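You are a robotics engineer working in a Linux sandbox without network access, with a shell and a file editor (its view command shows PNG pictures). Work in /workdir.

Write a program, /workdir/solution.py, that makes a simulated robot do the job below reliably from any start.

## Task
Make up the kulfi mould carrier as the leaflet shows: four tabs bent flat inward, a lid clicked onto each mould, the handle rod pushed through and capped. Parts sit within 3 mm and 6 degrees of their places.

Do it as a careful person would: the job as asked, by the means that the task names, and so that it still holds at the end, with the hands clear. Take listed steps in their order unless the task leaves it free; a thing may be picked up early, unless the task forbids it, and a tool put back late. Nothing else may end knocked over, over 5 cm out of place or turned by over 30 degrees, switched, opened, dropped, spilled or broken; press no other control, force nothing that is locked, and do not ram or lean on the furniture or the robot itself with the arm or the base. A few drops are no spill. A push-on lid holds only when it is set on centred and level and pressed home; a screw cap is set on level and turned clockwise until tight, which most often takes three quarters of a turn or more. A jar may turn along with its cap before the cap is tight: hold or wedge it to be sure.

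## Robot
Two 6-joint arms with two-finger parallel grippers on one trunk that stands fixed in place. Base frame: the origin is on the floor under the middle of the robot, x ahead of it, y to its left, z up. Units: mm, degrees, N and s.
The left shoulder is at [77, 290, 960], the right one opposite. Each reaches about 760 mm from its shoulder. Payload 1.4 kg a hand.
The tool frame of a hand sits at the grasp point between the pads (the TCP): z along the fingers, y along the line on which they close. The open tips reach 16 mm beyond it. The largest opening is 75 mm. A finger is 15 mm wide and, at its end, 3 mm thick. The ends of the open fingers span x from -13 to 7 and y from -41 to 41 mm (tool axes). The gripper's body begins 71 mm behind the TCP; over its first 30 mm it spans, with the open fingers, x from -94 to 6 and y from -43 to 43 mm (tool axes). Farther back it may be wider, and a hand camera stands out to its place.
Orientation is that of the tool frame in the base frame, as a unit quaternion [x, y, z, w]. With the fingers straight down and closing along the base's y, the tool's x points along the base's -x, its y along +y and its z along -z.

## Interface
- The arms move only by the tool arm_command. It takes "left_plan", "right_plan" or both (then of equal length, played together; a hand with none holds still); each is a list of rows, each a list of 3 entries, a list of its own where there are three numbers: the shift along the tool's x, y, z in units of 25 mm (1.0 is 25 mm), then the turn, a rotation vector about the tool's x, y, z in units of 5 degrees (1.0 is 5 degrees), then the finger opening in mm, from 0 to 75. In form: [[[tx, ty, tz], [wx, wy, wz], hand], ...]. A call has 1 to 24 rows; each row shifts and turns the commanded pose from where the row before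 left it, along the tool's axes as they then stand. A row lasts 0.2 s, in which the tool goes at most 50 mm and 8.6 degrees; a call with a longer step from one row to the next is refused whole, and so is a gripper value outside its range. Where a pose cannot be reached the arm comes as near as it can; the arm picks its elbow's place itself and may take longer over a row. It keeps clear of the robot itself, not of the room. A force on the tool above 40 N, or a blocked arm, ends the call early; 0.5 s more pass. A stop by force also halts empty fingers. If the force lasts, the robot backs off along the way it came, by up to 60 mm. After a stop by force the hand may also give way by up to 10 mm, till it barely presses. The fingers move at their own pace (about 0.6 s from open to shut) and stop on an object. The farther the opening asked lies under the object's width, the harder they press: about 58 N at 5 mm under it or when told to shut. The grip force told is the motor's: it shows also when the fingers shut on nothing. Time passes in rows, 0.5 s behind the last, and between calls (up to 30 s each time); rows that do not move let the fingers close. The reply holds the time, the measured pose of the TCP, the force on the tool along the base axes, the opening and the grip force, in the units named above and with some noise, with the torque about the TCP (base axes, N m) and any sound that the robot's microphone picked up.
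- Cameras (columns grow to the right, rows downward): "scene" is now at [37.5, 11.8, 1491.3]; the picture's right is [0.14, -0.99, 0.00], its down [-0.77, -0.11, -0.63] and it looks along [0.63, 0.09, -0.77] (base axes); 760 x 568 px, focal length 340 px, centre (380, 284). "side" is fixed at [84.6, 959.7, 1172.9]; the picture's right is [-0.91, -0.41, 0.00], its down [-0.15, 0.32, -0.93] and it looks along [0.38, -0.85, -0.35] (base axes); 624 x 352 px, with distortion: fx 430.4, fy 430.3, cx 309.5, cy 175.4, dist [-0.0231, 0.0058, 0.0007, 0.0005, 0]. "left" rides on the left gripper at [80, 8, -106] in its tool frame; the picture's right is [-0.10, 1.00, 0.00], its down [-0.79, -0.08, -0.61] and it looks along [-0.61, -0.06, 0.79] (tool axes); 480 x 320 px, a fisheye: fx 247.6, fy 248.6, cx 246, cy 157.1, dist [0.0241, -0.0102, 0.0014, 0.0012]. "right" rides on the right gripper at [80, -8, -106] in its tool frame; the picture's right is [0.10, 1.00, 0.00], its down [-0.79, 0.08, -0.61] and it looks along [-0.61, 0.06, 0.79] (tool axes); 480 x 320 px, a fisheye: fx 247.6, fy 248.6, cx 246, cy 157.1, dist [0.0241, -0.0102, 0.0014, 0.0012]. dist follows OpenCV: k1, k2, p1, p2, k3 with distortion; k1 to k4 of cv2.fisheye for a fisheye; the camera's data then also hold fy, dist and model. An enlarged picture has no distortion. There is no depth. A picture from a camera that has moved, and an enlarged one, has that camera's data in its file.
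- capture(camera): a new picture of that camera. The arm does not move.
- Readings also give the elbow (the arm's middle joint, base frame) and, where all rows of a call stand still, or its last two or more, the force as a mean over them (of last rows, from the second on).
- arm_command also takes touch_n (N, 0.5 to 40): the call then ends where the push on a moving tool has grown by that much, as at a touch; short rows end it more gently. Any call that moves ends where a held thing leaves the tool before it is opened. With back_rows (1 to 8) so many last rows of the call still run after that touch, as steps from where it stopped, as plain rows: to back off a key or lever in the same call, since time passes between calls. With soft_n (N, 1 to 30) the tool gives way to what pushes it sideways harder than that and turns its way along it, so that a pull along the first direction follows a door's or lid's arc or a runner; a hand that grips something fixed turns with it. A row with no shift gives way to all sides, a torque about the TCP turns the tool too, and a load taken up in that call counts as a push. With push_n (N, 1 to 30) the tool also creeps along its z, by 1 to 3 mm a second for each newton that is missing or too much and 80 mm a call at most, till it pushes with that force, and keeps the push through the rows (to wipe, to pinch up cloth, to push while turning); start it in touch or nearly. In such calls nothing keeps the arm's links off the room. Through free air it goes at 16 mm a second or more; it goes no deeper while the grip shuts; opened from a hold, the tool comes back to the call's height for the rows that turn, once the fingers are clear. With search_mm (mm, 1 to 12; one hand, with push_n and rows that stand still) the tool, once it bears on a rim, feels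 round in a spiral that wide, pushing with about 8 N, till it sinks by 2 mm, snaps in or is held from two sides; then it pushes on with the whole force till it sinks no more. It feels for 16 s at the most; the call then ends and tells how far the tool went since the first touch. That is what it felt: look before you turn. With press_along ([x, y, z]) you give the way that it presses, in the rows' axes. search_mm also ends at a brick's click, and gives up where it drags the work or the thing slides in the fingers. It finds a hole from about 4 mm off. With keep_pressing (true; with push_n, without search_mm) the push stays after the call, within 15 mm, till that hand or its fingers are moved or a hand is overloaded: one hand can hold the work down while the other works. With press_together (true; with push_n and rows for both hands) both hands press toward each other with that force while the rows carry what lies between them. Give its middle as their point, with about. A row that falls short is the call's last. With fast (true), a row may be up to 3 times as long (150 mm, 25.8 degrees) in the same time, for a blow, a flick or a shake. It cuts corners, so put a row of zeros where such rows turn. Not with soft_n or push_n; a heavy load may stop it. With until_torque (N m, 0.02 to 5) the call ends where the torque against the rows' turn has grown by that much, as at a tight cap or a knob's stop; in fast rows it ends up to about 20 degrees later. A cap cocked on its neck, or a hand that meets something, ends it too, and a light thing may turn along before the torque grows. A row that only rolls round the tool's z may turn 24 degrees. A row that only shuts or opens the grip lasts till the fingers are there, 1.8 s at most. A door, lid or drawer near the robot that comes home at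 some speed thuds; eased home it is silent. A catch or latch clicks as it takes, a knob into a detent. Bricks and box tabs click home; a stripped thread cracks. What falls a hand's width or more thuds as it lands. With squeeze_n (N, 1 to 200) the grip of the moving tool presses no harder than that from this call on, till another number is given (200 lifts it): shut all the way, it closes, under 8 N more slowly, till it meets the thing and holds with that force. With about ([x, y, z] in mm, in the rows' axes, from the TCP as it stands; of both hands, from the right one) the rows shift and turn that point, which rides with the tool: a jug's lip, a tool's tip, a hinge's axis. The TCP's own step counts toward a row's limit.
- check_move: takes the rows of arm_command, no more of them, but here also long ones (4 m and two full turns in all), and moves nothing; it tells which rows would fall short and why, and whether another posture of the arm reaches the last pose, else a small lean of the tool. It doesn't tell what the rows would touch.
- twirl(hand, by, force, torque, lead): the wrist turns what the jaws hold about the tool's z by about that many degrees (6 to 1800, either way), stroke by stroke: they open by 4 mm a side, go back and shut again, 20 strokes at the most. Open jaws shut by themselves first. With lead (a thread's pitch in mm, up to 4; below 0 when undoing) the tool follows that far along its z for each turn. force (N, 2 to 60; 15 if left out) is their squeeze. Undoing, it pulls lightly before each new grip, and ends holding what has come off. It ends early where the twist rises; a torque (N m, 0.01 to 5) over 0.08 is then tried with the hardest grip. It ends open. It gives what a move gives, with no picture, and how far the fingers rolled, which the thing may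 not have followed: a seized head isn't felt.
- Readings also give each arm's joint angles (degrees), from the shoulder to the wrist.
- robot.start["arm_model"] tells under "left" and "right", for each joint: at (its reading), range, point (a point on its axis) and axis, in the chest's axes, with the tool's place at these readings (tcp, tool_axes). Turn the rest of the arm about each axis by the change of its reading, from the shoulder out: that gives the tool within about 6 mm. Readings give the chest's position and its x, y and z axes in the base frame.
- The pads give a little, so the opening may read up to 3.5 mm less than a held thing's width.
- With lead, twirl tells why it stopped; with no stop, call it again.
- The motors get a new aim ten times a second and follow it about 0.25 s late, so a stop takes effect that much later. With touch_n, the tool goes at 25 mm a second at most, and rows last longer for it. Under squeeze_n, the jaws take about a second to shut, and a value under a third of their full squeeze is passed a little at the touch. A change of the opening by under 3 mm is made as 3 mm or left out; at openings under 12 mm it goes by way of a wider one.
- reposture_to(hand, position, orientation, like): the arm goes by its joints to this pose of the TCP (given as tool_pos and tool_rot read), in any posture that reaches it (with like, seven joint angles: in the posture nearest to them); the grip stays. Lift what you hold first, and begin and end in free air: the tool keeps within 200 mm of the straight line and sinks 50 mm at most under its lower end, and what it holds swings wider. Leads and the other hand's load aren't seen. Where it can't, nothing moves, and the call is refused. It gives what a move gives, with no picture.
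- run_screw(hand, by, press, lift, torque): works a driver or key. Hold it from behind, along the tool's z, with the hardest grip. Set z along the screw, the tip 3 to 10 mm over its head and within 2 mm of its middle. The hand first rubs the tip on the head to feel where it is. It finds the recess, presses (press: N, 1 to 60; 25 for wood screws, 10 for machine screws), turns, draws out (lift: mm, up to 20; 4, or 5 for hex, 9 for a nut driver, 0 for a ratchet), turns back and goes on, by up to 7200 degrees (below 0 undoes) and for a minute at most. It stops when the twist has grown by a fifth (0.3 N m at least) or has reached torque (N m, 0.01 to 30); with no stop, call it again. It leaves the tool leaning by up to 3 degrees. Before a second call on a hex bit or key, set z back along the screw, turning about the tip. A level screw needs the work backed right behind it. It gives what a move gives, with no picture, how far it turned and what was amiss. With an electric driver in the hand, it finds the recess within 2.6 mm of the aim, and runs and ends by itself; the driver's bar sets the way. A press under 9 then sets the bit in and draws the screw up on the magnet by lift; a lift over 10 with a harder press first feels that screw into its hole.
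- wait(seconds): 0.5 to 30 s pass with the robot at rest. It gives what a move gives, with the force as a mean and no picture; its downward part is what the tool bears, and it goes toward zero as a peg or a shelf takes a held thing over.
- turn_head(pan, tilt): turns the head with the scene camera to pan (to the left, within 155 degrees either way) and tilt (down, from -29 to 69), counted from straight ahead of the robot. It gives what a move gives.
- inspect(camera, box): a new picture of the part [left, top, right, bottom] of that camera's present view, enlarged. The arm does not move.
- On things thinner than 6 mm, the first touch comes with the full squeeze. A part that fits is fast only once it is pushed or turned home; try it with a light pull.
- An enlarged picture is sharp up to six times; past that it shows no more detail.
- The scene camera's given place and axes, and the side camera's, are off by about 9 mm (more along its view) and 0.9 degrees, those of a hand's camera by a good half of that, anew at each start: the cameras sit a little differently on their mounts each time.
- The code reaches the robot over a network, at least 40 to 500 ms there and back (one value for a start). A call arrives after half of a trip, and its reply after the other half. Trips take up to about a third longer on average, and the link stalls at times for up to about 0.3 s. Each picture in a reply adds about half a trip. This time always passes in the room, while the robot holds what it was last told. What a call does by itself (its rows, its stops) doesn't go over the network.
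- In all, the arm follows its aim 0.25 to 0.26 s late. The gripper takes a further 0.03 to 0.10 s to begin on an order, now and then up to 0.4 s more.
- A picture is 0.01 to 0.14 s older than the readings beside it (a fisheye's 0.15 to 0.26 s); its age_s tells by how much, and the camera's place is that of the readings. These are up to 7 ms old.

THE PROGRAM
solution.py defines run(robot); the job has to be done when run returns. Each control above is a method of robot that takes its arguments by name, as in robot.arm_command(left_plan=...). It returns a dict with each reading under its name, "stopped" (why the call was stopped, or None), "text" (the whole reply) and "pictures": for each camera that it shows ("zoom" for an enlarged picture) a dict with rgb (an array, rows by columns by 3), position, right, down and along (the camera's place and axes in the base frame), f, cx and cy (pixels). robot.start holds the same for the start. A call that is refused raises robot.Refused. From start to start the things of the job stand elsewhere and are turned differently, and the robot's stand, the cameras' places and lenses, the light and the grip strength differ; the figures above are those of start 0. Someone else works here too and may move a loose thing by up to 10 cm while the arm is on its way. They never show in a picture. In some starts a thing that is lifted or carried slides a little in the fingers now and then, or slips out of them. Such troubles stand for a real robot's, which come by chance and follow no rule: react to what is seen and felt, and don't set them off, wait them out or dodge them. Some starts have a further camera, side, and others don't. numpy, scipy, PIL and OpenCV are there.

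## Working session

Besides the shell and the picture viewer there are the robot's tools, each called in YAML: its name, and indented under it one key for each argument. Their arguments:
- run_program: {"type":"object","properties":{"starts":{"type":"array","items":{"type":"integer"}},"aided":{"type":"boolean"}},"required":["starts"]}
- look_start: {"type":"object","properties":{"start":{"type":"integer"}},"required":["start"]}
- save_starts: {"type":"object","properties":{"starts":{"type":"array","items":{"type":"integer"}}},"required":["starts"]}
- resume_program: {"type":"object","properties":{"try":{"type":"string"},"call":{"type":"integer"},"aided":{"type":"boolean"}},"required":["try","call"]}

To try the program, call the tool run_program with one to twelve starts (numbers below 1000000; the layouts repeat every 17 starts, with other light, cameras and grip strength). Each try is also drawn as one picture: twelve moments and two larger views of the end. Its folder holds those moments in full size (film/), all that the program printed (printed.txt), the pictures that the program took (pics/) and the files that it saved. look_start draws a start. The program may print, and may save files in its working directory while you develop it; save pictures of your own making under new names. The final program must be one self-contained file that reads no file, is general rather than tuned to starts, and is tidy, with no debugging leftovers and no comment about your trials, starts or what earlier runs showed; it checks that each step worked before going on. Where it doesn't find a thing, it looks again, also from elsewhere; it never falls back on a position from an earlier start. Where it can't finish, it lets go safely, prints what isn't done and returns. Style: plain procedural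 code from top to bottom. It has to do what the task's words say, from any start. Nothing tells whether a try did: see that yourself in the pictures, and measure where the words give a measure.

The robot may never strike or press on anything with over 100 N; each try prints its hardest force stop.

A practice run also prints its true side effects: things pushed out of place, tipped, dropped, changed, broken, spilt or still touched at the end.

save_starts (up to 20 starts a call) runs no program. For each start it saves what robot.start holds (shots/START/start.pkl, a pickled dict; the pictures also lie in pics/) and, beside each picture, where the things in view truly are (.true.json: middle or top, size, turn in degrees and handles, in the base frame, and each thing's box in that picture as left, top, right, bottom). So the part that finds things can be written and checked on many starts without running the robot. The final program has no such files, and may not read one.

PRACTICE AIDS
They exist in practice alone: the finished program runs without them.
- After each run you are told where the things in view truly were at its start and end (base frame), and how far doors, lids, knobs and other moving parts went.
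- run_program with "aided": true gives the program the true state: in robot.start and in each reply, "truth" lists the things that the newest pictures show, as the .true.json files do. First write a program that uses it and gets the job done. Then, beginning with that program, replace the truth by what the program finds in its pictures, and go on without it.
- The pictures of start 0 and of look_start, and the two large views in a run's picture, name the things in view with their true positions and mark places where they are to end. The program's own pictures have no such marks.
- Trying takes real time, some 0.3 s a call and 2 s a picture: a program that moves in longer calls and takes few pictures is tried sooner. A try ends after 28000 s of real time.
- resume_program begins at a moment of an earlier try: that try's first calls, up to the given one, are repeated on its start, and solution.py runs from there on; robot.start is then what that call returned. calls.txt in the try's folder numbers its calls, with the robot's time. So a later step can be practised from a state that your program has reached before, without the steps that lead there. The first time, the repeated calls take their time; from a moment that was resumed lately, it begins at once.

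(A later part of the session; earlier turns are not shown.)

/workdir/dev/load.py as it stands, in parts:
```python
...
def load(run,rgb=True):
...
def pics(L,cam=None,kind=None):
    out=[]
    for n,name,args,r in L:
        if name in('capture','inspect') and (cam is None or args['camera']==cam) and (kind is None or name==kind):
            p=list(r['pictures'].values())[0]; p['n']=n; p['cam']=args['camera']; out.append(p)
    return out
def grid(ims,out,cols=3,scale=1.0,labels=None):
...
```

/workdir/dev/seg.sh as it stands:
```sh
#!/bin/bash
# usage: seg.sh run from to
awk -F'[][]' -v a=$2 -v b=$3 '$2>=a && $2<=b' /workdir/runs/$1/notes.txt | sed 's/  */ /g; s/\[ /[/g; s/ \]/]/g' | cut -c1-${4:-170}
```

```bash
cd /workdir; sed -n 420,799p dev/job.py
```

```text
    park_both(w)
    view, gone = find_carrier(w), []
    places = [("rod", rod_seat(w)), ("cap", cap_seat(w))] + [("lid", s) for s in LID_SEATS] + [("mould", s) for s in MOULD_SEATS]
    for kind, seat in places:
        known = seated(w, kind, seat)
        covered = kind == "mould" and seated(w, "lid", shifted(seat, 77 * UP))
        if (known or missing(w, kind) > 0) and not covered:
            shown = seen_at(w, view, kind, seat)
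            if shown is not None:
                attach(w, known or {"kind": kind, "fast": kind in ("mould", "rod")}, shown)
            elif known:
                drop(w, known)
                gone.append(kind)
    return gone


def confirm(w):
    for kind in review(w):
        raise Trouble("a %s is not on the carrier" % kind)


# ---------------------------------------------------------------- moulds and lids

def next_carry(w, kind, seats):
    """A plan to bring a loose thing of a kind to the one of seats that is farthest from the right arm."""
    plate, right = one(w, "plate"), w["arms"]["right"]
    if not loose(w, kind):
        raise Trouble("a %s is missing" % kind)
    seat = max(seats, key=lambda s: reach_of(right, plate["pose"] @ s))
    goal, under = plate["pose"] @ seat, [seated(w, "mould", shifted(seat, -77 * UP))]
    for _ in range(4):
        plan = best_plan(plan_carry(w, arm, t, [goal], under) for t in loose(w, kind) for arm in w["arms"].values())
        if plan["merit"] > -4:
            return plan

        def suits(P):
            arms = [arm for arm in w["arms"].values() if reach_of(arm, P) < 600]
            return any(plan_carry(w, arm, {"kind": kind, "pose": P}, [goal], under)["merit"] > max(plan["merit"] + 2, -4) for arm in arms)

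        if not clear_away(w, loose(w, kind)[:3], suits):
            if plan["merit"] > POOR:
                return plan
            break
    raise Trouble("no way to bring a %s to the carrier" % kind)


def set_mould(w, plan):
    arm, mould, plate = plan["arm"], plan["thing"], one(w, "plate")
    seat = inv(plate["pose"]) @ plan["goal"]
    take(w, plan)
    travel(w, arm, shifted(hand_for(arm, plate["pose"] @ seat), 70 * UP))
    for _ in range(4):
        look_at_carrier(w, arm)
        T = hand_for(arm, plate["pose"] @ seat)
        if enter(w, arm, T, (56, 50, 44, 36)):
            break
        log("mould caught", difference(hand_pose(arm), T))
        bear(w, arm, [wound_up(arm, shifted(T, 70 * UP))])
    else:
        raise Trouble("a mould does not go into its hole")
    glide(w, arm, shifted(T, 18 * UP), 6.0)
    glide(w, arm, shifted(T, -1 * UP), 5.0)
    log("mould down", difference(hand_pose(arm), T))
    let_go(w, arm, plate["pose"] @ seat)
    attach(w, mould, seat)


def empty_seats(w, kind, seats):
    return [s for s in seats if not seated(w, kind, s)]


def set_moulds(w):
    while empty_seats(w, "mould", MOULD_SEATS):
        set_mould(w, next_carry(w, "mould", empty_seats(w, "mould", MOULD_SEATS)))
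        if not empty_seats(w, "mould", MOULD_SEATS):
            confirm(w)


def press_lid(w, plan):
    arm, lid, plate = plan["arm"], plan["thing"], one(w, "plate")
    seat = inv(plate["pose"]) @ plan["goal"]
    mould = seated(w, "mould", shifted(seat, -77 * UP))
    take(w, plan)
    travel(w, arm, shifted(hand_for(arm, plate["pose"] @ seat), 35 * UP))
    w["heard"] = ""
    for _ in range(4):
        look_at_carrier(w, arm)
        T, middle = hand_for(arm, plate["pose"] @ seat), apply(plate["pose"] @ seat, (0, 0, 6))
        mouth = shifted(T, 0.8 * (mould["pose"][:3, 3] - middle) * [1, 1, 0])
        enter(w, arm, mouth, (15, 10, 6))
        if bear_in(w, arm, mouth, middle, UP, 4):
            break
        bear(w, arm, [wound_up(arm, shifted(T, 28 * UP))])
    else:
        raise Trouble("a lid does not go onto its mould")
    lid["fast"] = any(pulse(w, [(arm, T, -force * UP, middle)]) for force in (21, 25))
    log("lid pressed", lid["fast"], difference(hand_pose(arm), T))
    let_go(w, arm, plate["pose"] @ seat)
    attach(w, lid, seat)


def press_lids(w):
    while empty_seats(w, "lid", LID_SEATS):
        press_lid(w, next_carry(w, "lid", empty_seats(w, "lid", LID_SEATS)))
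        if not empty_seats(w, "lid", LID_SEATS):
            confirm(w)
    for lid in all_of(w, "lid"):
        if not lid["fast"] and not lid.get("poked"):
            lid["fast"] = any(poke(w, apply(lid["pose"], (0, 0, LID_HEIGHT)), [lid], 12, force) for force in (28, 34))
            lid["poked"] = True


# ---------------------------------------------------------------- the rod and its cap

def watch(w, arm, eye, axis):
    """Brings a hand's camera to where it sees an eye from low down, clear of the head's view. Returns its picture without the rod."""
    field, best, points = obstacles(w, arm), (POOR, None), np.array([eye, eye - 40 * axis])
    for azimuth, distance, tilt in [(a, d, t) for a in np.roll((45, 35, 55, 25, 65), -w["blind"]) for d in (250, 290, 330) for t in (70, 60)]:
        R = hand_axes(azimuth, tilt)
        T = frame(R, np.mean(points, 0) - R @ (arm["mount"][:3, 3] + distance * unit((-0.3, 0, 0.95))))
        score = merit(arm, field, [T], hand_skin(arm["width"]), best[0] + 0.5)
        if score > best[0] and not any(hidden(points, w["head"][:3, 3], b, 15).any() for b in arm_body(dict(arm, q=joints_to(arm, T)))):
            best = (score, T)
    if best[1] is None:
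        raise Trouble("no place to watch the rod from")
    travel(w, arm, best[1])
    note_reading(w, w["robot"].wait(seconds=1.5))
    box_ = pixel_box(arm["lens"], hand_camera(arm), cloud([eye - 25 * axis], 58), 40)
    return dict(hand_zoom(w, arm, box_), box=box_)


def changes(view, before):
    """A picture that is dark where a view differs from an earlier one of the same scene."""
    now, then, near = np.log(view["soft"]), np.log(before["soft"]), np.ones((5, 5))
    now -= np.median(now - then, axis=(0, 1))
    excess = np.maximum(now - cv2.dilate(then, near), cv2.erode(then, near) - now).max(2)
    return make_view(dict(view, rgb=np.dstack([200 - 150 * np.clip(excess / 0.06 - 0.3, 0, 1)] * 3)))


def with_end_moved(arm, change):
    """The load's pose if its front end were off by change; a rod swings about its head."""
    pose = carried_thing(arm)["pose"]
    if arm["load"]["kind"] == "cap":
        return shifted(pose, change)
    swing = swung(pose, pose[:3, 3], np.degrees(np.cross(pose[:3, 2], change) / SHAFT))
    return shifted(swing, change + SHAFT * (pose - swing)[:3, 2])


def front_end(kind, pose, eye, tone):
    """The end of a rod or cap that goes in first, as a thing of its own. A rod may show by its shading alone."""
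    if kind == "cap":
        return {"kind": "cap", "pose": pose}
    pose = pose @ frame(None, (0, 0, SHAFT))
    M = silhouette([(4, -44), (4, -30), (4, -16), (4, -1.6), (2.5, 0)], apply(inv(pose), eye), 24, tone)
    M = M[(M[:, 2] > -2) | (abs(M[:, 5]) > 0.9)]
    shading = M[(M[:, 2] < -4) & (eye[2] > TABLE + 500)] * [0.5, 0.5, 1, 1, 1, 1, 1, 1, 1]
    return {"kind": "tip", "pose": pose, "outline": np.vstack([M, shading]), "middle": (0, 0, -20)}


def camera_on_plate(view, camera, plate, blockers):
    """The camera, shifted so that the plate is where the picture shows it. None if it does not show."""
    seen = dict(plate)
    slide(view, camera, seen, 8 * camera[:3, :2].T, blockers)
    adjust([view], camera, STILL, [(seen, [2, 2, 2, 0.01, 0.01, 0.01])], blockers + [seen], [3, 2, 1.5, 1, 0.7])
    log("on plate %.2f/%d" % (seen["match"], seen["seen"]), (seen["pose"] - plate["pose"])[:3, 3])
    return shifted(camera, (plate["pose"] - seen["pose"])[:3, 3]) if seen["match"] > 0.5 and seen["seen"] > 10 else None


def lattice(spans, step):
    return np.stack(np.meshgrid(*[np.arange(-s, s + 0.1, step) for s in spans]), -1).reshape(-1, len(spans))


def camera_on_tip(view, camera, rod, blockers):
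    """The camera, shifted so that the tip of the rod, which has play in the eyes, is where the picture shows it."""
    tip, change = front_end("rod", rod["pose"], camera[:3, 3], PLAIN), np.zeros(3)
    for span, step in ((6, 0.8), (1, 0.2)):
        shifts = change + lattice((span, span), step) @ camera[:3, :2].T
        support = scan(view, camera, tip, shifts, step, [b for b in blockers if b is not rod]) - 0.008 * np.linalg.norm(shifts, axis=1)
        change = shifts[support.argmax()]
    log("on tip %.2f" % support.max(), change)
    return shifted(camera, -change) if support.max() > 0.25 else camera


def end_shift(arm, views, blockers, far):
    """How far from its supposed place the views, (picture, camera, tone), show the load's front end, and how well each does."""
    axis = carried_thing(arm)["pose"][:3, 2]
    side = unit(np.cross(UP, axis))
    axes = np.array([side, np.cross(axis, side), axis])

    def search(change, spans, step):
        shifts = lattice(spans, step) @ axes
        pose, kind = with_end_moved(arm, change), arm["load"]["kind"]
        support = np.array([scan(v, camera, front_end(kind, pose, camera[:3, 3], tone), shifts, step, blockers) for v, camera, tone in views])
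        score = support.sum(0) - 0.004 * np.linalg.norm(change + shifts, axis=1)
        return score.max(), change + shifts[score.argmax()], support[:, score.argmax()]

    rough = max((search(k * 12 * axes[1], (min(far, 12), min(far, 6), 6), 1.2) for k in range(-(far // 12), far // 12 + 1)), key=lambda r: r[0])
    log("end", *rough[1:])
    return search(rough[1], (1.5, 1.5, 1.5), 0.25)[1:]


def sight_load(w, arm, watcher, target, far, before=None):
    """Corrects how the load is held from two pictures of its front end next to target, given the watcher's picture without it.

    Returns the size of the change, or None if the pictures do not both show the end."""
    plate, camera = one(w, "plate"), hand_camera(watcher)
    points = cloud([apply(plate["pose"], target), apply(hand_pose(arm), working_point(arm))], 25 + far / 2)
    close = hand_zoom(w, watcher, before["box"] if before else pixel_box(watcher["lens"], camera, points, 40))
    parts = [t for t in w["things"] if "seat" in t] + [hand_body(a) for a in w["arms"].values()]
    views = []
    for view, camera, blockers in ((close, camera, parts), (head_zoom(w, points), w["head"], parts + in_the_way(w))):
        camera = camera_on_plate(view, camera, plate, blockers + [arm["load"]])
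        if camera is not None and arm["load"]["kind"] == "cap":
            views.append((view, camera_on_tip(view, camera, one(w, "rod"), blockers + [plate, arm["load"]]), RED))
        elif camera is not None:
            views += [(view, camera, PLAIN)] + ([(changes(view, before), camera, DARK)] if view is close else [])
    change, support = end_shift(arm, views, parts + [plate], far) if views else (None, [0])
    log("end", change, support)
    if max(support) < 0.25 or before and (len(views) < 3 or min(support[1:]) < 0.25):
        return None
    arm["hold"] = inv(hand_pose(arm)) @ with_end_moved(arm, change)
    return np.linalg.norm(change)


def steer_rod(w, arm, T, pivot, across, step):
    """Takes the rod's tip to where it is with the hand at T, by sliding the rod through pivot and turning it there."""
    for attempt in range(6):
        axis, way = carried_thing(arm)["pose"][:3, 2], way_to(arm, T)
        if np.linalg.norm(np.cross(axis, way)) < across * (1 + attempt / 5) and abs(way @ axis) < 2.5:
            return
        swing = np.degrees(np.cross(axis, way)) / np.linalg.norm(apply(T, working_point(arm)) - pivot)
        glide(w, arm, shifted(swung(hand_pose(arm), pivot, swing * (0.8 if attempt else 1)), (way @ axis) * axis), step)


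def slide_rod(w, arm, far, step):
    glide(w, arm, shifted(hand_pose(arm), far * carried_thing(arm)["pose"][:3, 2]), step)


def thread_eye(w, arm, watcher, seat, depth, before):
    """Takes the rod's tip through the eye that lies depth mm along the seated rod. A miss shows by the carrier giving way."""
    plate, target = one(w, "plate"), apply(seat, (0, 0, depth))

    def line_up():
        return hand_for(arm, plate["pose"] @ seat @ frame(None, (0, 0, depth - SHAFT))), -(plate["pose"] @ seat)[:3, 2]

    def stop_short(short, across, aside=(0, 0, 0)):
        T, back = line_up()
        if depth:
            steer_rod(w, arm, shifted(T, short * back + aside), (plate["pose"] @ seat)[:3, 3], across, 6.0)
        else:
            arrive(w, arm, shifted(T, short * back + aside), across, 1 + across, 6.0, back)

    find_carrier(w)
    for x, z in ((0, 0), (0, 0), (0, 2), (0, -2), (2, 0), (-2, 0), (0, 3.5), (0, -3.5)):
        for far in (12 if depth else 42, 12, 12, 24, 12):
            stop_short(24, 2.0)
            change = sight_load(w, arm, watcher, target, far, before)
            if change is not None and change < 3:
                break
        else:
            w["blind"] += 1
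            raise Trouble("the rod's tip is not to be seen at the ear")
        stop_short(4.5, 0.9, (x, 0, z))
        log("before eye", way_to(arm, line_up()[0]), arm["force"])
        slide_rod(w, arm, short_of(arm, *line_up()) + 12, 2.5)
        find_carrier(w)
        if short_of(arm, *line_up()) < -6.5:
            sight_load(w, arm, watcher, target, 3, before)
        log("eye", way_to(arm, line_up()[0]), arm["force"])
        if short_of(arm, *line_up()) < -6.5:
            return
        slide_rod(w, arm, short_of(arm, *line_up()) - 22, 5.0)
        find_carrier(w)
    raise Trouble("the rod does not go through an eye")


def push_rod(w):
    arm, watcher, plate, rod = w["arms"]["left"], w["arms"]["right"], one(w, "plate"), one(w, "rod")
    if rod is None:
        raise Trouble("the rod is missing")
    if "seat" in rod:
        return
    goal = plate["pose"] @ rod_seat(w)
    plan = plan_carry(w, arm, rod, [goal], [], -goal[:3, 2])
    if plan["merit"] <= POOR:
        raise Trouble("no way to take the rod")
    log("rod", "%.1f" % plan["merit"], (plan["pose"] @ plan["grasp"])[:3, 2], (plan["goal"] @ plan["grasp"])[:3, 2])
    seat, axis = inv(plate["pose"]) @ plan["goal"], goal[:3, 2]

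    def along(short):
        return hand_for(arm, plate["pose"] @ seat @ frame(None, (0, 0, -short)))

    take(w, plan)
    T = along(SHAFT + 37)
    aloft = [swung(T, T[:3, 3], 22 * np.cross(axis, UP)), shifted(T, 90 * UP), shifted(T, (-90, 0, 60))]
    travel(w, arm, max(aloft, key=lambda P: hand_room(arm, solids_of(w["things"]), P, moving_skin(arm), 15)))
    before = watch(w, watcher, (plate["pose"] @ seat)[:3, 3], axis)
    travel(w, arm, T)
    look(w, arm)
    thread_eye(w, arm, watcher, seat, 0, before)
    before = watch(w, watcher, apply(plate["pose"] @ seat, (0, 0, 2 * EAR)), axis)
    for short in (195, 155, 115):
        glide(w, arm, along(short), 8.0)
        log("along", way_to(arm, along(short)), arm["force"])
    steer_rod(w, arm, along(75), (plate["pose"] @ seat)[:3, 3], 3.0, 8.0)
    thread_eye(w, arm, watcher, seat, 2 * EAR, before)
    seat = seat @ frame(None, (0, 0, -short_of(arm, along(0), -axis)))
    let_go(w, arm, plate["pose"] @ seat)
    attach(w, rod, seat)


def back_rod(w, arm):
    """Pushes the rod home with the backs of the shut fingers, and leaves them there. Returns that pose in the plate's frame."""
    plate, rod = one(w, "plate"), one(w, "rod")
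    goal, G = plate["pose"] @ rod_seat(w), shifted(grasps("rod")[0][0][0], (5, 0, -16))
    field, ways = obstacles(w, arm, [rod]), [(0, 0, 0), -22 * goal[:3, 2], 45 * UP - 22 * goal[:3, 2]]
    merits = {a: merit(arm, field, [shifted(spun(goal, a) @ G, d) for d in ways], hand_skin(0)) for a in range(-32, 33, 8)}
    spin = max(merits, key=lambda a: merits[a] - abs(a) / 16 * (merits[a] > POOR))
    if merits[spin] <= POOR:
        raise Trouble("no way to hold the rod")
    G = spun(rod_seat(w), spin) @ G
    travel(w, arm, shifted(plate["pose"] @ G, ways[-1]), 0)
    look_at_carrier(w, arm)
    arrive(w, arm, shifted(plate["pose"] @ G, -20 * goal[:3, 2]), 1.5, 2.5)
    bear(w, arm, [wound_up(arm, plate["pose"] @ G, 1.0 * goal[:3, 2])], 3)
    log("backed", difference(hand_pose(arm), plate["pose"] @ G))
    attach(w, rod, rod_seat(w))
    return G


def press_cap(w):
    arm, other, plate, cap = w["arms"]["right"], w["arms"]["left"], one(w, "plate"), one(w, "cap")
    if cap is None:
        raise Trouble("the cap is missing")
    if "seat" in cap:
        return
    goal = plate["pose"] @ cap_seat(w)

    def plan_from(pose):
        return plan_carry(dict(w, things=[t for t in w["things"] if t is not cap]), arm, dict(cap, pose=pose), [goal], [], goal[:3, 2])

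    for _ in range(3):
        if plan_from(cap["pose"])["merit"] < -2:
            clear_away(w, [cap], lambda P: reach_of(arm, P) < 520 and plan_from(P)["merit"] > -2)
    plan = dict(plan_from(cap["pose"]), thing=cap)
    if plan["merit"] <= POOR:
        raise Trouble("no way to bring the cap to the rod")
    log("cap", "%.1f" % plan["merit"], (plan["pose"] @ plan["grasp"])[:3, 2], (plan["goal"] @ plan["grasp"])[:3, 2], joints_to(arm, plan["goal"] @ plan["grasp"]))
    seat, back = inv(plate["pose"]) @ plan["goal"], goal[:3, 2]
    take(w, plan)
    travel(w, arm, shifted(hand_for(arm, plate["pose"] @ seat), 45 * back))
    behind = back_rod(w, other)
    w["heard"] = ""
    for x, z in ((0, 0), (0, 0), (0, 1.5), (0, -1.5), (1.5, 0), (-1.5, 0), (0, 3), (0, -3)):
        arrive(w, arm, shifted(hand_for(arm, plate["pose"] @ seat), 42 * back), 1.5, 3.0, 8.0, back)
        if sight_load(w, arm, arm, apply(rod_seat(w), (0, 0, SHAFT)), 8) is None:
            raise Trouble("the cap is not to be seen at the ear")
        T, back = shifted(hand_for(arm, plate["pose"] @ seat), (x, 0, z)), (plate["pose"] @ seat)[:3, 2]
        middle, backing = apply(plate["pose"] @ seat, (0, 0, 8)), hand_pose(other)
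        enter(w, arm, T, (19, 13, 8), back)
        if bear_in(w, arm, T, middle, back, 2.5) and short_of(other, backing, -back) < 5:
            break
        log("cap butts", way_to(arm, T), way_to(other, backing))
        bear(w, arm, [wound_up(arm, shifted(T, 30 * back))])
        bear(w, other, [wound_up(other, plate["pose"] @ behind, force * back) for force in (3, 1)], 3)
    else:
        raise Trouble("the cap does not go onto the rod")
    head = apply(plate["pose"] @ rod_seat(w), (0, 0, -16))
    for force in (12, 18, 24, 30):
        snapped = pulse(w, [(arm, T, -force * back, middle), (other, plate["pose"] @ behind, force * back, head)])
        log("cap pressed", force, snapped, way_to(arm, T), difference(hand_pose(other), plate["pose"] @ behind))
        if snapped:
            break
    bear(w, other, [wound_up(other, shifted(hand_pose(other), -20 * back))])
    if not snapped:
        raise Trouble("the cap does not click onto the rod")
    let_go(w, arm, plate["pose"] @ seat, back)
    attach(w, cap, seat)
    cap["fast"] = True
    confirm(w)
```

```bash
cd /workdir; ls runs | tail -14; grep -E "seat mould|TROUBLE|surveyed" runs/033_start57/notes.txt | head -40 | cut -c1-150; echo; grep -E "seat mould False|TROUBLE|surveyed" runs/033_start64/notes.txt | head -14 | cut -c1-200
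```

```text
032_start31
032_start32
033_start51
033_start52
033_start53
033_start54
033_start55
033_start56
033_start57
033_start58
033_start59
033_start61
033_start64
033_start65
[199] surveyed {}
[374] seat mould True 1.00/40 [0.17 1.63 0.02]
[374] seat mould True 1.00/40 [-1.36 -0.6   0.01]
[374] seat mould True 0.95/40 [-0.1   0.81  0.01]
[374] seat mould True 1.00/40 [-0.03 -0.08  0.01]
[374] seat mould True 1.00/40 [0.47 0.32 0.02]
[374] seat mould False 0.17/40 [ 1.39  0.05 -0.  ]
[374] TROUBLE a mould is not on the carrier ['wrapped', 'set_moulds', 'confirm']
[379] seat mould True 1.00/40 [0.17 1.6  0.02]
[379] seat mould True 1.00/40 [-1.35 -0.62  0.01]
[379] seat mould True 0.97/40 [-0.12  0.78  0.01]
[379] seat mould True 1.00/40 [-0.02 -0.12  0.01]
[379] seat mould True 1.00/40 [0.47 0.25 0.02]
[379] seat mould False 0.20/40 [ 1.25 -0.31 -0.  ]
[379] surveyed {'mould': 1}
[393] TROUBLE a mould is missing ['wrapped', 'set_moulds', 'next_carry']
[398] seat mould True 1.00/40 [0.16 1.61 0.02]
[398] seat mould True 1.00/40 [-1.35 -0.6   0.01]
[398] seat mould True 0.97/40 [-0.13  0.78  0.01]
[398] seat mould True 1.00/40 [-0.02 -0.1   0.01]
[398] seat mould True 1.00/40 [0.46 0.25 0.02]
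[398] seat mould False 0.23/40 [ 1.42  0.05 -0.  ]
[398] surveyed {'mould': 1}
[410] TROUBLE a mould is missing ['wrapped', 'set_moulds', 'next_carry']
[415] seat mould True 1.00/40 [0.16 1.6  0.02]
[415] seat mould True 1.00/40 [-1.36 -0.6   0.01]
[415] seat mould True 0.97/40 [-0.12  0.78  0.01]
[415] seat mould True 1.00/40 [-0.03 -0.09  0.01]
[415] seat mould True 1.00/40 [0.47 0.26 0.02]
[415] seat mould False 0.17/40 [ 1.2   0.02 -0.  ]
[415] surveyed {'mould': 1}
[427] TROUBLE a mould is missing ['wrapped', 'set_moulds', 'next_carry']
[432] seat mould True 1.00/40 [0.15 1.59 0.02]
[432] seat mould True 1.00/40 [-1.36 -0.6   0.01]
[432] seat mould True 0.97/40 [-0.14  0.75  0.01]
[432] seat mould True 1.00/40 [-0.02 -0.11  0.01]
[432] seat mould True 1.00/40 [0.46 0.21 0.02]
[432] seat mould False 0.28/40 [ 1.22  0.06 -0.  ]
[432] surveyed {'mould': 1}
[444] TROUBLE a mould is missing ['wrapped', 'set_moulds', 'next_carry']

[229] surveyed {}
[506] TROUBLE a pose is out of the right arm's reach ['wrapped', 'press_lids', 'press_lid', 'let_go', 'glide', 'motors_for']
[513] seat mould False 0.82/40 [0.05 2.59 0.  ]
[513] surveyed {'mould': 1}
[527] TROUBLE a mould is missing ['wrapped', 'set_moulds', 'next_carry']
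[532] seat mould False 0.78/40 [0.12 2.6  0.  ]
[532] surveyed {'mould': 1}
[544] TROUBLE a mould is missing ['wrapped', 'set_moulds', 'next_carry']
[549] seat mould False 0.78/40 [0.15 2.57 0.  ]
[549] surveyed {'mould': 1}
[561] TROUBLE a mould is missing ['wrapped', 'set_moulds', 'next_carry']
[566] seat mould False 0.82/40 [0.13 2.55 0.  ]
[566] surveyed {'mould': 1}
[578] TROUBLE a mould is missing ['wrapped', 'set_moulds', 'next_carry']
```

```bash
cd /workdir; cat dev/see.py; cat dev/survey.py; cat dev/load.py dev/last.py
```

```text
# ---------------------------------------------------------------- fitting outlines to pictures

MIDDLES = {"lid": (0, 0, 6), "cap": (0, 0, 8), "rod": (0, 0, -8), "mould": (0, 0, MOULD_HEIGHT), "beam": (60, 0, 40),
           "bottle": (0, 0, 90)}


def make_view(pic):
    view = dict(pic)
    view["soft"] = cv2.GaussianBlur(np.asarray(pic["rgb"], np.float32)[..., :3] + 25, (0, 0), 0.7)
    return view


def in_picture(view, uv, border=3):
    h, w = view["soft"].shape[:2]
    return (uv[..., 0] > border) & (uv[..., 0] < w - 1 - border) & (uv[..., 1] > border) & (uv[..., 1] < h - 1 - border)


def sample(image, uv):
    uv = np.asarray(uv, np.float32)
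    return cv2.remap(image, uv[..., 0], uv[..., 1], cv2.INTER_LINEAR, borderMode=cv2.BORDER_REPLICATE)


def hidden(P, eye, blocker, grow):
    """Which points lie behind the solids of blocker, grown by grow."""
    back = inv(blocker["pose"])
    P, eye = apply(back, P), apply(back, eye)
    length = np.linalg.norm(eye - P, axis=1)
    out = np.zeros(len(P), bool)
    for piece in blocker.get("solids") or SOLIDS[blocker["kind"]]:
        F = piece["faces"]
        a, b = P @ F[:, :3].T + F[:, 3] - grow, F[:, :3] @ eye + F[:, 3] - grow
        t = a / np.where(abs(a - b) < 1e-9, 1e-9, a - b)
        enter, leave = np.where(a > 0, t, 0).max(1), np.where(b > 0, t, 1).min(1)
        out |= (b > 0).any() & ~((a > 0) & (b > 0)).any(1) & (enter < leave) & (leave * length > 4)
    return out


def visible_outline(thing, eye, blockers):
    M = carried(thing["pose"], outline(thing, eye))
    keep = np.ones(len(M), bool)
    for b in blockers:
        if b is not thing or b["kind"] in ("plate", "pan"):
            keep &= ~hidden(M[:, :3], eye, b, b.get("blur", 1.0) if b is not thing else -0.3)
    return M[keep]


def project(view, camera, M, middle):
    """Pixels of edge samples, their outward normals and the pixels' motion along these for a shift of the samples."""
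    C = apply(inv(camera), M[:, :3])
    uv = to_pixels(view, C)
    slope = np.stack([to_pixels(view, C + 0.1 * axis) - uv for axis in camera[:3, :3]], -1) / 0.1
    along = unit(np.einsum("nij,nj->ni", slope, M[:, 3:6]))
    n = np.c_[along[:, 1], -along[:, 0]]
    if middle is not None:
        n *= np.where(((uv - to_pixels(view, apply(inv(camera), middle))) * n).sum(1) < 0, -1, 1)[:, None]
    elif len(n):
        n *= -1
    return uv, n, np.einsum("ni,nij->nj", n, slope), in_picture(view, uv) & (C[:, 2] > 15)


def middle_of(thing):
    middle = thing.get("middle", MIDDLES.get(thing["kind"]))
    return None if middle is None else apply(thing["pose"], middle)


def find_edges(view, uv, n, tone, reach):
    """Offset along n to the likeliest edge within reach pixels, and its strength between 0 and 1."""
    s = np.arange(-np.ceil(reach.max()) - 3, np.ceil(reach.max()) + 3.1, 0.5)
    across = np.c_[n[:, 1], -n[:, 0]]
    strip = sum(sample(view["soft"], (uv + k * across)[:, None] + s[:, None] * n[:, None]) for k in (-1.2, 0, 1.2)) / 3
    plain, g, s = strip[:, :-2] - strip[:, 2:], np.log(strip[:, :-2] / strip[:, 2:]), s[1:-1]
    grey = g.mean(2)
    g = np.where(tone.any(1)[:, None], np.maximum((g * tone[:, None]).sum(2), 0),
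                 np.sqrt(grey ** 2 + 6 * ((g - grey[..., None]) ** 2).sum(2)))
    x = s / reach[:, None]
    score = ((g >= np.roll(g, 1, 1)) & (g > np.roll(g, -1, 1)) & (abs(x) <= 1)) * g / (g + 0.1) * np.exp(-x * x)
    i, k = np.arange(len(g)), np.clip(score.argmax(1), 3, len(s) - 4)
    strength = g[i, k] * (score.max(1) > 0) * (g[i, k] > 0.015)
    slope = (plain * plain[i, k][:, None]).sum(2)
    k = k - 2 + slope[i[:, None], k[:, None] + np.arange(-2, 3)].argmax(1)
    a, b, c = slope[i, k - 1], slope[i, k], slope[i, k + 1]
    return s[k] + np.clip(0.25 * (a - c) / np.minimum(a - 2 * b + c, -1e-6), -0.3, 0.3), strength / (strength + 0.04)


def adjust(views, camera, camera_spread, loose, blockers, reaches):
    """Fits the camera and the things of loose, a list of (thing, spreads along its own axes), to edges in the views.

    Moves the things, notes how well each matches, and returns the camera with the information gained on it."""
    size = 6 + 6 * len(loose)
    prior = np.diag(np.r_[np.zeros(6), np.ravel([1 / np.square(s) for _, s in loose])])
    prior[:6, :6] = np.linalg.inv(camera_spread)
    first, starts, x = camera, [t["pose"] for t, _ in loose], np.zeros(size)
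    for reach in reaches:
        blocks = []
        for k, (thing, _) in enumerate(loose):
            M = visible_outline(thing, camera[:3, 3], blockers)
            good, seen, R = 0, 0, starts[k][:3, :3]
            for view in views:
                uv, n, g, ok = project(view, camera, M, middle_of(thing))
                if ok.sum() < 4:
                    continue
                P, g = M[ok, :3], g[ok]
                scale = view["f"] / np.linalg.norm(P - camera[:3, 3], axis=1)
                span = np.clip(reach * scale, 1.8, 25)
                off, weight = find_edges(view, uv[ok], n[ok], M[ok, 6:], span)
                J = np.hstack([-g, -np.radians(np.cross(P - camera[:3, 3], g)), g @ R,
                               np.radians(np.cross(P - thing["pose"][:3, 3], g)) @ R])
                blocks.append((np.r_[0:6, 6 + 6 * k:12 + 6 * k], J, off, weight, span / 3.5))
                good, seen = good + ((weight > 0.35) & (abs(off) < np.maximum(0.9, 0.7 * scale))).sum(), seen + ok.sum()
            thing["match"], thing["seen"] = good / max(seen, 1), seen
        step, H = np.zeros(size), prior
        for sweep in range(4):
            H, b = prior.copy(), -prior @ x
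            for columns, J, off, weight, soft in blocks:
                w = weight / (1 + ((J @ step[columns] - off) / soft / (1 if sweep else 2.5)) ** 2) / np.maximum(soft, 0.8) ** 2
                H[np.ix_(columns, columns)] += J.T @ (w[:, None] * J)
                b[columns] += J.T @ (w * off)
            step = np.linalg.solve(H, b)
        x += step
        camera = moved(first, x[:6])
        for k, (thing, _) in enumerate(loose):
            thing["pose"] = starts[k] @ moved(np.eye(4), x[6 + 6 * k:12 + 6 * k])
    return camera, np.linalg.inv(np.linalg.inv(H)[:6, :6]) - prior[:6, :6]


def edge_field(view, tone, blur):
    """Edge directions as two planes: plain gradients for a colour, doubled angles for edges of any kind."""
    key = (tuple(tone), round(blur, 1))
    if key not in view:
        image = cv2.GaussianBlur(np.log(view["soft"]), (0, 0), 0.8)
        gx, gy = cv2.Sobel(image, -1, 1, 0) / 8, cv2.Sobel(image, -1, 0, 1) / 8
        if tone.any():
            field = -np.dstack([gx @ tone, gy @ tone])
            field /= np.linalg.norm(field, axis=2, keepdims=True) + 0.06
        else:
            gx, gy = [3 * g - 2 * g.mean(2, keepdims=True) for g in (gx, gy)]
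            field = np.dstack([(gx * gx - gy * gy).mean(2), 2 * (gx * gy).mean(2)])
            field /= np.linalg.norm(field, axis=2, keepdims=True) + 0.001
        view[key] = cv2.GaussianBlur(field.astype(np.float32), (0, 0), blur)
    return view[key]


def scan(view, camera, thing, shifts, step, blockers=()):
    """Edge support for the thing at each of the shifts of its pose."""
    probe = dict(thing, pose=shifted(thing["pose"], shifts.mean(0)))
    M = visible_outline(probe, camera[:3, 3], [probe, *blockers])
    if len(M) < 4:
        return np.zeros(len(shifts))
    M = M[::max(1, len(M) // 70)]
    n = project(view, camera, M, middle_of(probe))[1]
    R = camera[:3, :3]
    C = ((shifts - shifts.mean(0)) @ R)[:, None].astype(np.float32) + apply(inv(camera), M[:, :3]).astype(np.float32)
    uv = to_pixels(view, C)
    blur = max(0.8, 0.55 * step * view["f"] / np.linalg.norm(probe["pose"][:3, 3] - camera[:3, 3]))
    total = 0
    for tone in np.unique(M[:, 6:], axis=0):
        some = (M[:, 6:] == tone).all(1)
        a, b = n[some].T
        want = np.c_[a, b] if tone.any() else np.c_[a * a - b * b, 2 * a * b]
        support = (sample(edge_field(view, tone, blur), uv[:, some]) * want.astype(np.float32)).sum(2)
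        total = total + (support * in_picture(view, uv[:, some])).sum(1)
    return total / len(M)


def slide(view, camera, thing, spans, blockers):
    """Shifts a thing, by up to each of two spans either way, to where the picture bears it out best."""
    a, b = [np.outer(np.linspace(-1, 1, 2 * int(np.linalg.norm(s)) + 1), s) for s in spans]
    shifts = (a[:, None] + b).reshape(-1, 3)
    thing["pose"] = shifted(thing["pose"], shifts[scan(view, camera, thing, shifts, 1.5, blockers).argmax()])


def candidates(views, camera, kind, poses, area, step, count, apart):
    """The best supported poses of a kind: each of poses shifted over area, ((x0, x1), (y0, y1))."""
    grid = np.array([(x, y, 0) for x in np.arange(*area[0], step) for y in np.arange(*area[1], step)], float)
    found = []
    for view in views:
        inside = grid[in_picture(view, to_pixels(view, apply(inv(camera), grid + poses[0][:3, 3])), 0)]
        for shifts in np.array_split(inside, len(inside) // 8000 + 1) if len(inside) else []:
            for pose in poses:
                score = scan(view, camera, {"kind": kind, "pose": pose}, shifts, step)
                for _ in range(count if len(poses) < 4 else 1):
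                    k = score.argmax()
                    found.append((score[k], shifted(pose, shifts[k])))
                    score[np.linalg.norm(shifts - shifts[k], axis=1) < apart] = -1
    best = []
    for score, pose in sorted(found, key=lambda f: -f[0]):
        if len(best) < count and all(gap(pose, b["pose"])[0] > apart or gap(pose, b["pose"])[1] > 5 for b in best):
            best.append({"kind": kind, "pose": pose, "support": score})
    return best


# ---------------------------------------------------------------- finding the parts from the head

WORK_AREA = ((290, 790), (-520, 760))
STILL = np.eye(6) * 1e-8
STANDING = [10, 10, 0.05, 0.01, 0.01, 4]
SPREADS = {"plate": [10, 10, 3, 0.5, 3, 4], "rod": [0.1, 10, 10, 4, 0.2, 1]}
FILL = {"lid": (GOLD, 9, 20, 70, 0.3), "cap": (RED, 12, 7, 40, 0.3), "mould": (DARK, MOULD_HEIGHT, 13, 25, 0.45)}


def upright(x, y, z=TABLE, yaw=0.0):
    return frame(turn([0, 0, yaw]), (x, y, z))


def has_its_colour(views, camera, thing, blockers):
    """Whether the inside of a lid, cap or mould's mouth is gold, red or dark, where it shows."""
    tone, z, radius, share, least = FILL[thing["kind"]]
    P = apply(thing["pose"], np.vstack([ring((0, 0, z), radius * k, 12)[:, :3] for k in (0.5, 1)]))
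    for b in blockers:
        if b is not thing:
            P = P[~hidden(P, camera[:3, 3], b, 1.0)]
    values = []
    for view in views:
        uv = to_pixels(view, apply(inv(camera), P))
        uv = uv[in_picture(view, uv)]
        if len(uv):
            usual = np.percentile(view["soft"][::8, ::8].reshape(-1, 3), 60, axis=0)
            values += list(np.log(sample(view["soft"], uv[None])[0] / usual) @ tone)
    return len(values) > 3 and np.percentile(values, share) > least


def best_fit(views, camera, guesses, spread, blockers):
    for thing in guesses:
        adjust(views, camera, STILL, [(thing, spread)], blockers + [thing], [8, 6, 4, 3, 2, 1.5])
    return max(guesses, key=lambda t: t["match"] * min(t["seen"], 60), default={"match": 0})


def find_large(views, camera, kind, area, blockers, loose_height=False):
    yaws = range(-20, 21, 4) if kind in ("leaflet", "beam") else range(0, 180, 5)
    lies = ((0, 17), (6, 13), (-6, 13)) if kind == "plate" else ((0, 0),)
    poses = [frame(turn([0, 0, yaw]) @ turn([0, tilt, 0]), (0, 0, TABLE + z)) for yaw in yaws for tilt, z in lies]
    guesses = candidates(views, camera, kind, poses, area, 8 if kind in ("leaflet", "beam") else 5, 4, 15)
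    spread = np.maximum(SPREADS.get(kind, STANDING), [0, 0, 12, 1, 1, 0] if loose_height else 0)
    thing = best_fit(views, camera, guesses, spread, blockers)
    return thing if thing["match"] > 0.5 else None


def find_round(views, camera, kind, area, blockers, count):
    found = []
    for thing in candidates(views, camera, kind, [upright(0, 0)], area, 2.5, 30 if kind == "mould" else 2 * count + 2, 16):
        if has_its_colour(views, camera, thing, blockers):
            adjust(views, camera, STILL, [(thing, SPREADS.get(kind, STANDING))], blockers, [4, 3, 2, 1.5, 1.5])
            if thing["match"] > (0.8 if kind == "mould" else 0.4) and thing["seen"] > 9 and has_its_colour(views, camera, thing, blockers):
                found.append(thing)
    kept = []
    for thing in sorted(found, key=lambda t: -t["match"]):
        if all(np.linalg.norm((thing["pose"] - k["pose"])[:2, 3]) > 20 for k in kept):
            kept.append(thing)
    return kept[:count]


def find_rod(views, camera, area, blockers):
    guesses = []
    for spot in candidates(views, camera, "cap", [upright(0, 0, TABLE + 12)], area, 2.5, 5, 20):
        x, y = spot["pose"][:2, 3]
        lying = [frame(turn([0, 0, yaw]) @ turn([0, 90, 0]), (0, 0, TABLE + 20)) for yaw in np.arange(0, 360, 2.0)]
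        guesses += candidates(views, camera, "rod", lying, ((x - 16, x + 17), (y - 16, y + 17)), 3, 1, 10)
    rod = best_fit(views, camera, sorted(guesses, key=lambda t: -t["support"])[:3], SPREADS["rod"], blockers)
    return rod if rod["match"] > 0.45 else None


def level_camera(views, camera, things):
    """The head camera's true height and lean, from the sizes of parts that stand level on the table."""
    for thing in things:
        if thing["kind"] != "plate":
            p, R = thing["pose"][:3, 3], thing["pose"][:3, :3]
            p = p + (p - camera[:3, 3]) * (TABLE - p[2]) / (p[2] - camera[2, 3])
            thing["pose"] = upright(*p, np.degrees(np.arctan2(R[1, 0], R[0, 0])))
    loose = [(t, np.array(SPREADS.get(t["kind"], STANDING)) * [4, 4, 2, 1, 1, 1]) for t in things]
    return adjust(views, camera, np.diag([0.01, 0.01, 15, 1, 1, 0.001]) ** 2, loose, things, [6, 5, 4, 3, 2, 2, 1.5, 1.5])[0]
import pickle,glob,os,numpy as np
from PIL import Image
np.set_printoptions(precision=2,suppress=True,linewidth=170)
def load(run,rgb=True):
    if not os.path.isdir(run): run='/workdir/runs/'+run
    L=[]
    with open(run+'/log.pkl','rb') as f:
        while True:
            try: L.append(pickle.load(f))
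            except EOFError: break
    files=sorted(glob.glob(run+'/pics/*.png'),key=lambda f:int(os.path.basename(f).split('_')[0]))
    start=[f for f in files if os.path.basename(f).startswith('000_')]
    files=[f for f in files if f not in start]
    k=0
    for n,name,args,r in L:
        for c,p in r.get('pictures',{}).items():
            if name=='start':
                f=run+f'/pics/000_{c}.png'
                if not os.path.exists(f): continue
            else:
                if k>=len(files): continue
                f=files[k];k+=1
            p['file']=f
            if rgb: p['rgb']=np.array(Image.open(f).convert('RGB'))
    return L
def pics(L,cam=None,kind=None):
    out=[]
    for n,name,args,r in L:
        if name in('capture','inspect') and (cam is None or args['camera']==cam) and (kind is None or name==kind):
            p=list(r['pictures'].values())[0]; p['n']=n; p['cam']=args['camera']; out.append(p)
    return out
def grid(ims,out,cols=3,scale=1.0,labels=None):
    import cv2
    ims=[cv2.resize(np.ascontiguousarray(i),None,fx=scale,fy=scale,interpolation=cv2.INTER_AREA) if scale!=1 else i.copy() for i in ims]
    h=max(i.shape[0] for i in ims);w=max(i.shape[1] for i in ims)
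    M=np.zeros((h*((len(ims)+cols-1)//cols),w*cols,3),np.uint8)
    for k,i in enumerate(ims):
        if i.ndim==2: i=np.dstack([i]*3)
        i=np.ascontiguousarray(i)
        if labels: cv2.putText(i,str(labels[k]),(4,14),0,0.45,(255,255,0),1)
        M[k//cols*h:k//cols*h+i.shape[0],k%cols*w:k%cols*w+i.shape[1]]=i
    Image.fromarray(M).save(out)
import sys; sys.path.insert(0,'/workdir/dev')
from load import *
# usage: last.py run cols scale i j k...  (indices into the list of pictures; or from:to by call number)
L=load(sys.argv[1]);P=pics(L);S=[]
for a in sys.argv[4:]:
    if ':' in a: lo,hi=a.split(':');S+=[p for p in P if int(lo)<=p['n']<=int(hi or 9999)]
    else: S.append(P[int(a)])
grid([p['rgb'] for p in S],'/workdir/dev/a.png',int(sys.argv[2]),float(sys.argv[3]),[p['n'] for p in S])
```

```bash
cd /workdir; cat dev/shape.py; dev/seg.sh 033_start57 345 374 200
```

```text
# ---------------------------------------------------------------- the parts: outlines to look for, solids to avoid

TABLE = 760.0
HOLES = [(x, y) for x in (-58.0, 0.0, 58.0) for y in (-33.0, 33.0)]
TABS = [(x, y) for x in (-100.0, 100.0) for y in (-42.0, 42.0)]
EAR, EYE, WALL, DECK, TAB_TOP = 110.7, 83.7, 50.0, 51.3, 72.0
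MOULD_HEIGHT, LID_HEIGHT, CAP_HEIGHT, SHAFT = 87.0, 12.0, 16.0, 238.0
PLAIN, GOLD, RED, DARK = np.array([[0, 0, 0], [0.4, 0.4, -0.8], [0.8, -0.6, -0.2], [-0.33, -0.33, -0.33]])
PROFILES = {"lid": [(22.8, 0), (22.1, 10.5), (20.5, 12)], "cap": [(9.8, 0), (9.8, 14.3), (8.2, 16)],
            "mould": [(13, 0), (20, 75), (20, 87)], "head": [(8.2, -16), (9.8, -14.3), (9.8, 0)],
            "shaft": [(4, 0), (4, 236.4), (2.5, 238)], "bottle": [(46, 3), (43, 100), (10, 198)]}


def line(a, b, count, tone=PLAIN):
    a, b = np.array(a, float), np.array(b, float)
    t = (np.arange(count) + 0.8) / (count + 0.6)
    return np.hstack([a + np.outer(t, b - a), np.tile(np.r_[unit(b - a), tone], (count, 1))])


def ring(centre, radius, count, tone=PLAIN, u=(1, 0, 0), v=(0, 1, 0)):
    a = np.arange(count) * 2 * np.pi / count
    out, along = np.outer(np.cos(a), u) + np.outer(np.sin(a), v), np.outer(-np.sin(a), u) + np.outer(np.cos(a), v)
    return np.hstack([np.array(centre) + radius * out, along, np.tile(tone, (count, 1))])


def silhouette(profile, eye, count, tone):
    """Outline of a convex turned part as seen from eye."""
    P = np.array(profile, float)
    normals = np.vstack([[0, -1], unit(np.diff(P, axis=0)[:, ::-1] * [1, -1]), [0, 1]])
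    parts = []
    for (r, z), below, above in zip(P, normals, normals[1:]):
        M = ring((0, 0, z), r, count, tone)
        view = np.c_[M[:, :2] @ eye[:2] / r - r, np.full(count, eye[2] - z)]
        parts.append(M[(view @ below) * (view @ above) < 0])
    for a, b, n in zip(P, P[1:], normals[1:]):
        c = (a[0] - n[1] * (eye[2] - a[1]) / n[0]) / max(np.hypot(eye[0], eye[1]), 1e-6)
        if abs(c) < 1 and b[1] - a[1] > 5:
            for angle in np.arctan2(eye[1], eye[0]) + np.arccos(c) * np.array([-1, 1]):
                w = np.array([np.cos(angle), np.sin(angle)])
                parts.append(line([*a[0] * w, a[1]], [*b[0] * w, b[1]], int(2 + (b[1] - a[1]) / 7), tone))
    return np.vstack(parts)


def plate_outline():
    M = [ring((x, y, 0), 18.5, 20) for x, y in HOLES]
    for x, y in TABS:
        for e in (-1, 1):
            M += [line((x + 1.9 * e, y - 7, 0), (x + 1.9 * e, y + 7, 0), 3), line((x - 1, y + 8.3 * e, 0), (x + 1, y + 8.3 * e, 0), 1)]
    for s in (-1, 1):
        x = s * EAR
        M += [line((-111, 62.5 * s, 0), (111, 62.5 * s, 0), 26), line((x, -9, 95), (x, 9, 95), 4),
              ring((x, 0, EYE), 5.2, 12, PLAIN, (0, 1, 0), (0, 0, 1))]
        for t in (-1, 1):
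            M += [line((111 * s, 15 * t, 0), (111 * s, 62.5 * t, 0), 7), line((x, 12.5 * t, 0), (x, 12.5 * t, 92), 12)]
    return np.vstack(M)


def pan_outline():
    M = []
    for s in (-1, 1):
        x = 100 * s
        M += [line((-100, 60 * s, 15), (100, 60 * s, 15), 26), line((-100, 60.5 * s, 0.3), (100, 60.5 * s, 0.3), 12),
              line((x, -60, 0.3), (x, 60, 0.3), 8), line((x, -34, WALL), (x, 34, WALL), 10)]
        for t in (-1, 1):
            M += [line((x, 50 * t, WALL), (x, 60 * t, WALL), 2), line((x, 60 * t, 15), (x, 60 * t, WALL), 5)]
    return np.vstack(M)


def tab_outline():
    M = [line((0, -3, 22), (0, 3, 22), 2)]
    for e in (-1, 1):
        M += [line((0, 7 * e, 3), (0, 7 * e, 18), 4), line((0, 7 * e, 18), (0, 3 * e, 22), 1)]
    return np.vstack(M)


def block_outline():
    M = [ring((x, y, 28), 15.8, 16, DARK) for x in (-62, 0, 62) for y in (-32, 32)]
    for s in (-1, 1):
        M += [line((-95, 62.5 * s, 28), (95, 62.5 * s, 28), 20), line((95 * s, -62.5, 28), (95 * s, 62.5, 28), 14)]
    return np.vstack(M)


def polyline(corners, count, tone=PLAIN):
    return np.vstack([line(a, b, count, tone) for a, b in zip(corners, corners[1:])])


def carried(T, M):
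    return np.hstack([apply(T, M[:, :3]), M[:, 3:6] @ T[:3, :3].T, M[:, 6:]])


OUTLINES = {"plate": plate_outline(), "block": block_outline(), "tab": tab_outline(),
            "stand": np.vstack([polyline([(x + a, b, 16) for a, b in ((-7, -55), (7, -55), (7, 55), (-7, 55), (-7, -55))], 7) for x in (-29, 29)]),
            "leaflet": polyline([(0, -210, 1), (0, 210, 1), (150, 210, 260), (150, -210, 260), (0, -210, 1)], 16),
            "beam": polyline([(90, -100, 80), (0, -100, 80), (0, -100, 0), (0, 100, 0), (150, 100, 0), (300, 100, 0)], 12, DARK)}
OUTLINES["pan"] = np.vstack([pan_outline()] + [carried(frame(None, (x, y, WALL)), tab_outline()) for x, y in TABS])


MOUTH = ring((0, 0, MOULD_HEIGHT), 18.0, 40, DARK)


def lying(thing):
    return abs(thing["pose"][2, 2]) < 0.7


def outline(thing, eye):
    """Edge samples (point, tangent, colour inside) of a part in its own frame, as seen from eye."""
    kind, eye = thing["kind"], apply(inv(thing["pose"]), eye)
    if "outline" in thing:
        return thing["outline"]
    if kind == "rod":
        return np.vstack([silhouette(PROFILES["head"], eye, 32, RED), silhouette(PROFILES["shaft"], eye, 12, PLAIN)])
    if kind == "mould" and not lying(thing):
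        return MOUTH
    if kind in PROFILES:
        return silhouette(PROFILES[kind], eye, 48 if kind == "lid" else 32, {"lid": GOLD, "cap": RED}.get(kind, PLAIN))
    return OUTLINES.get(kind, np.zeros((0, 9)))


def convex(corners):
    corners = np.array(corners, float)
    centre = (corners.min(0) + corners.max(0)) / 2
    return {"faces": np.unique(ConvexHull(corners).equations.round(5), axis=0), "centre": centre,
            "radius": np.linalg.norm(corners - centre, axis=1).max(), "corners": corners}


def box(xs, ys, zs):
    return convex([(x, y, z) for x in xs for y in ys for z in zs])


def drum(profile):
    return convex(np.vstack([ring((0, 0, z), r, 12)[:, :3] for r, z in profile]))


SOLIDS = {"lid": [drum([(23, 0), (23, 12)])], "cap": [drum([(10, 0), (10, 16)])], "mould": [drum(PROFILES["mould"])],
          "rod": [drum([(10, -16), (10, 0)]), drum([(4, 0), (4, SHAFT)])],
          "plate": [box((-111, 111), (-62.5, 62.5), (-1, 0))] + [box((x - 0.5, x + 0.5), (-12.5, 12.5), (0, 95)) for x in (-EAR, EAR)],
          "pan": [box((x - 0.5, x + 0.5), (-60, 60), (0, WALL)) for x in (-100, 100)]
          + [box((-100, 100), (y - 0.5, y + 0.5), (0, 15)) for y in (-60, 60)]
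          + [box((x - 0.5, x + 0.5), (y - 7, y + 7), (WALL, TAB_TOP)) for x, y in TABS],
          "tab": [box((-0.5, 0.5), (-7, 7), (0, 22))],
          "cover": [box((-105, 105), (-60, 60), (0, 16))],
          "stand": [box((x - 7, x + 7), (-55, 55), (0, 16)) for x in (-29, 29)] + [box((-29, 29), (-15, 15), (0, 9))],
          "cradle": [box((x - 13, x + 13), (-24, 24), (0, 27)) for x in (46, 176)] + [box((46, 176), (-14, 14), (0, 9))],
          "bottle": [drum([(48, 0), (60, 230), (60, 300)])],
          "block": [box((-95, 95), (-62.5, 62.5), (0, 28))],
          "leaflet": [convex([(x, y, z) for x, z in ((0, 0), (150, 260), (170, 0)) for y in (-210, 210)])],
          "beam": [box((0, 700), (-100, 100), (0, 84)),
                   convex([(x, y, z) for x in (62, 510) for y, z in ((-100, 84), (102, 84), (102, 100), (70, 380), (35, 380))])]}


FINGER_Z = (16, 8, -2, -14, -30, -48, -71)
FINGER_BACK = (-5.3, -10.9, -20.3, -31.3, -45.1, -64, -90)
FINGER_THICK = (2.85, 4.1, 6.1, 7.7, 15, 22.5, 25)
HAND_BODY = [box((-94, 6), (-45, 45), (-100, -71)), box((-75, -13), (-31, 31), (-200, -100)),
             box((-98, 75), (-14, 14), (-128, -110)), box((72, 102), (-23, 23), (-134, -100))]


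def finger_solids(width):
    pieces = []
    for s in (-1, 1):
        cuts = [[(6, s * width / 2, z), (6, s * (width / 2 + t), z), (x, s * width / 2, z), (x, s * (width / 2 + 0.4 * t + 1), z)]
                for z, x, t in zip(FINGER_Z, FINGER_BACK, FINGER_THICK)]
        pieces += [convex(sum(cuts[:4], [])), convex(sum(cuts[3:], []))]
    return pieces


def finger_outline(s, width):
    back = [(x, s * (width / 2 + y), z) for x, y, z in zip(FINGER_BACK, (0.2, 0, 0.2, 1, 1.9), FINGER_Z)]
    outer = [(6, s * (width / 2 + t), z) for t, z in zip(FINGER_THICK[:6], FINGER_Z)]
    return np.vstack([polyline(back, 6, DARK), polyline(outer, 6, DARK), line(back[0], (6, back[0][1], 16), 4, DARK)])
[347] look r 1.00/28 [-0.49 -0.73 -1.83 -0.07 0.16 -0.03] | mould 1.00/40 [0.62 0.87 0. -0. -0. 0.]
[358] load mould 0.79 [0.04 -0.22 -0.18 -0.22 -0.11 -0.]
[358] look r 0.81/252 [0.95 -2.3 -2.12 -0.69 0.01 -0.05] | plate 0.91/151 [0.21 2.17 0.13 0.01 0. -1.31]
[368] mould down [1.19 -0.27 0.15 0.1 -0.33 -0.25]
[374] head | plate 0.89/228 [0.73 -1.6 -0.15 0.01 0.02 0.15]
[374] seat mould True 1.00/40 [0.17 1.63 0.02]
[374] seat mould True 1.00/40 [-1.36 -0.6 0.01]
[374] seat mould True 0.95/40 [-0.1 0.81 0.01]
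[374] seat mould True 1.00/40 [-0.03 -0.08 0.01]
[374] seat mould True 1.00/40 [0.47 0.32 0.02]
[374] seat mould False 0.17/40 [1.39 0.05 -0.]
[374] TROUBLE a mould is not on the carrier ['wrapped', 'set_moulds', 'confirm']
```

```bash
cd /workdir/dev; cat > t54.py <<'E'
from lib import *
ims=[]
for run,n in (('033_start57',374),('033_start64',513)):
    L=load(run);P=[p for p in pics(L) if p['cam']=='scene' and p['n']<=n]
    ims.append(P[-1]['rgb'])
grid(ims,'a.png',2,1.0)
E
python t54.py
```

```text
(no output)
```

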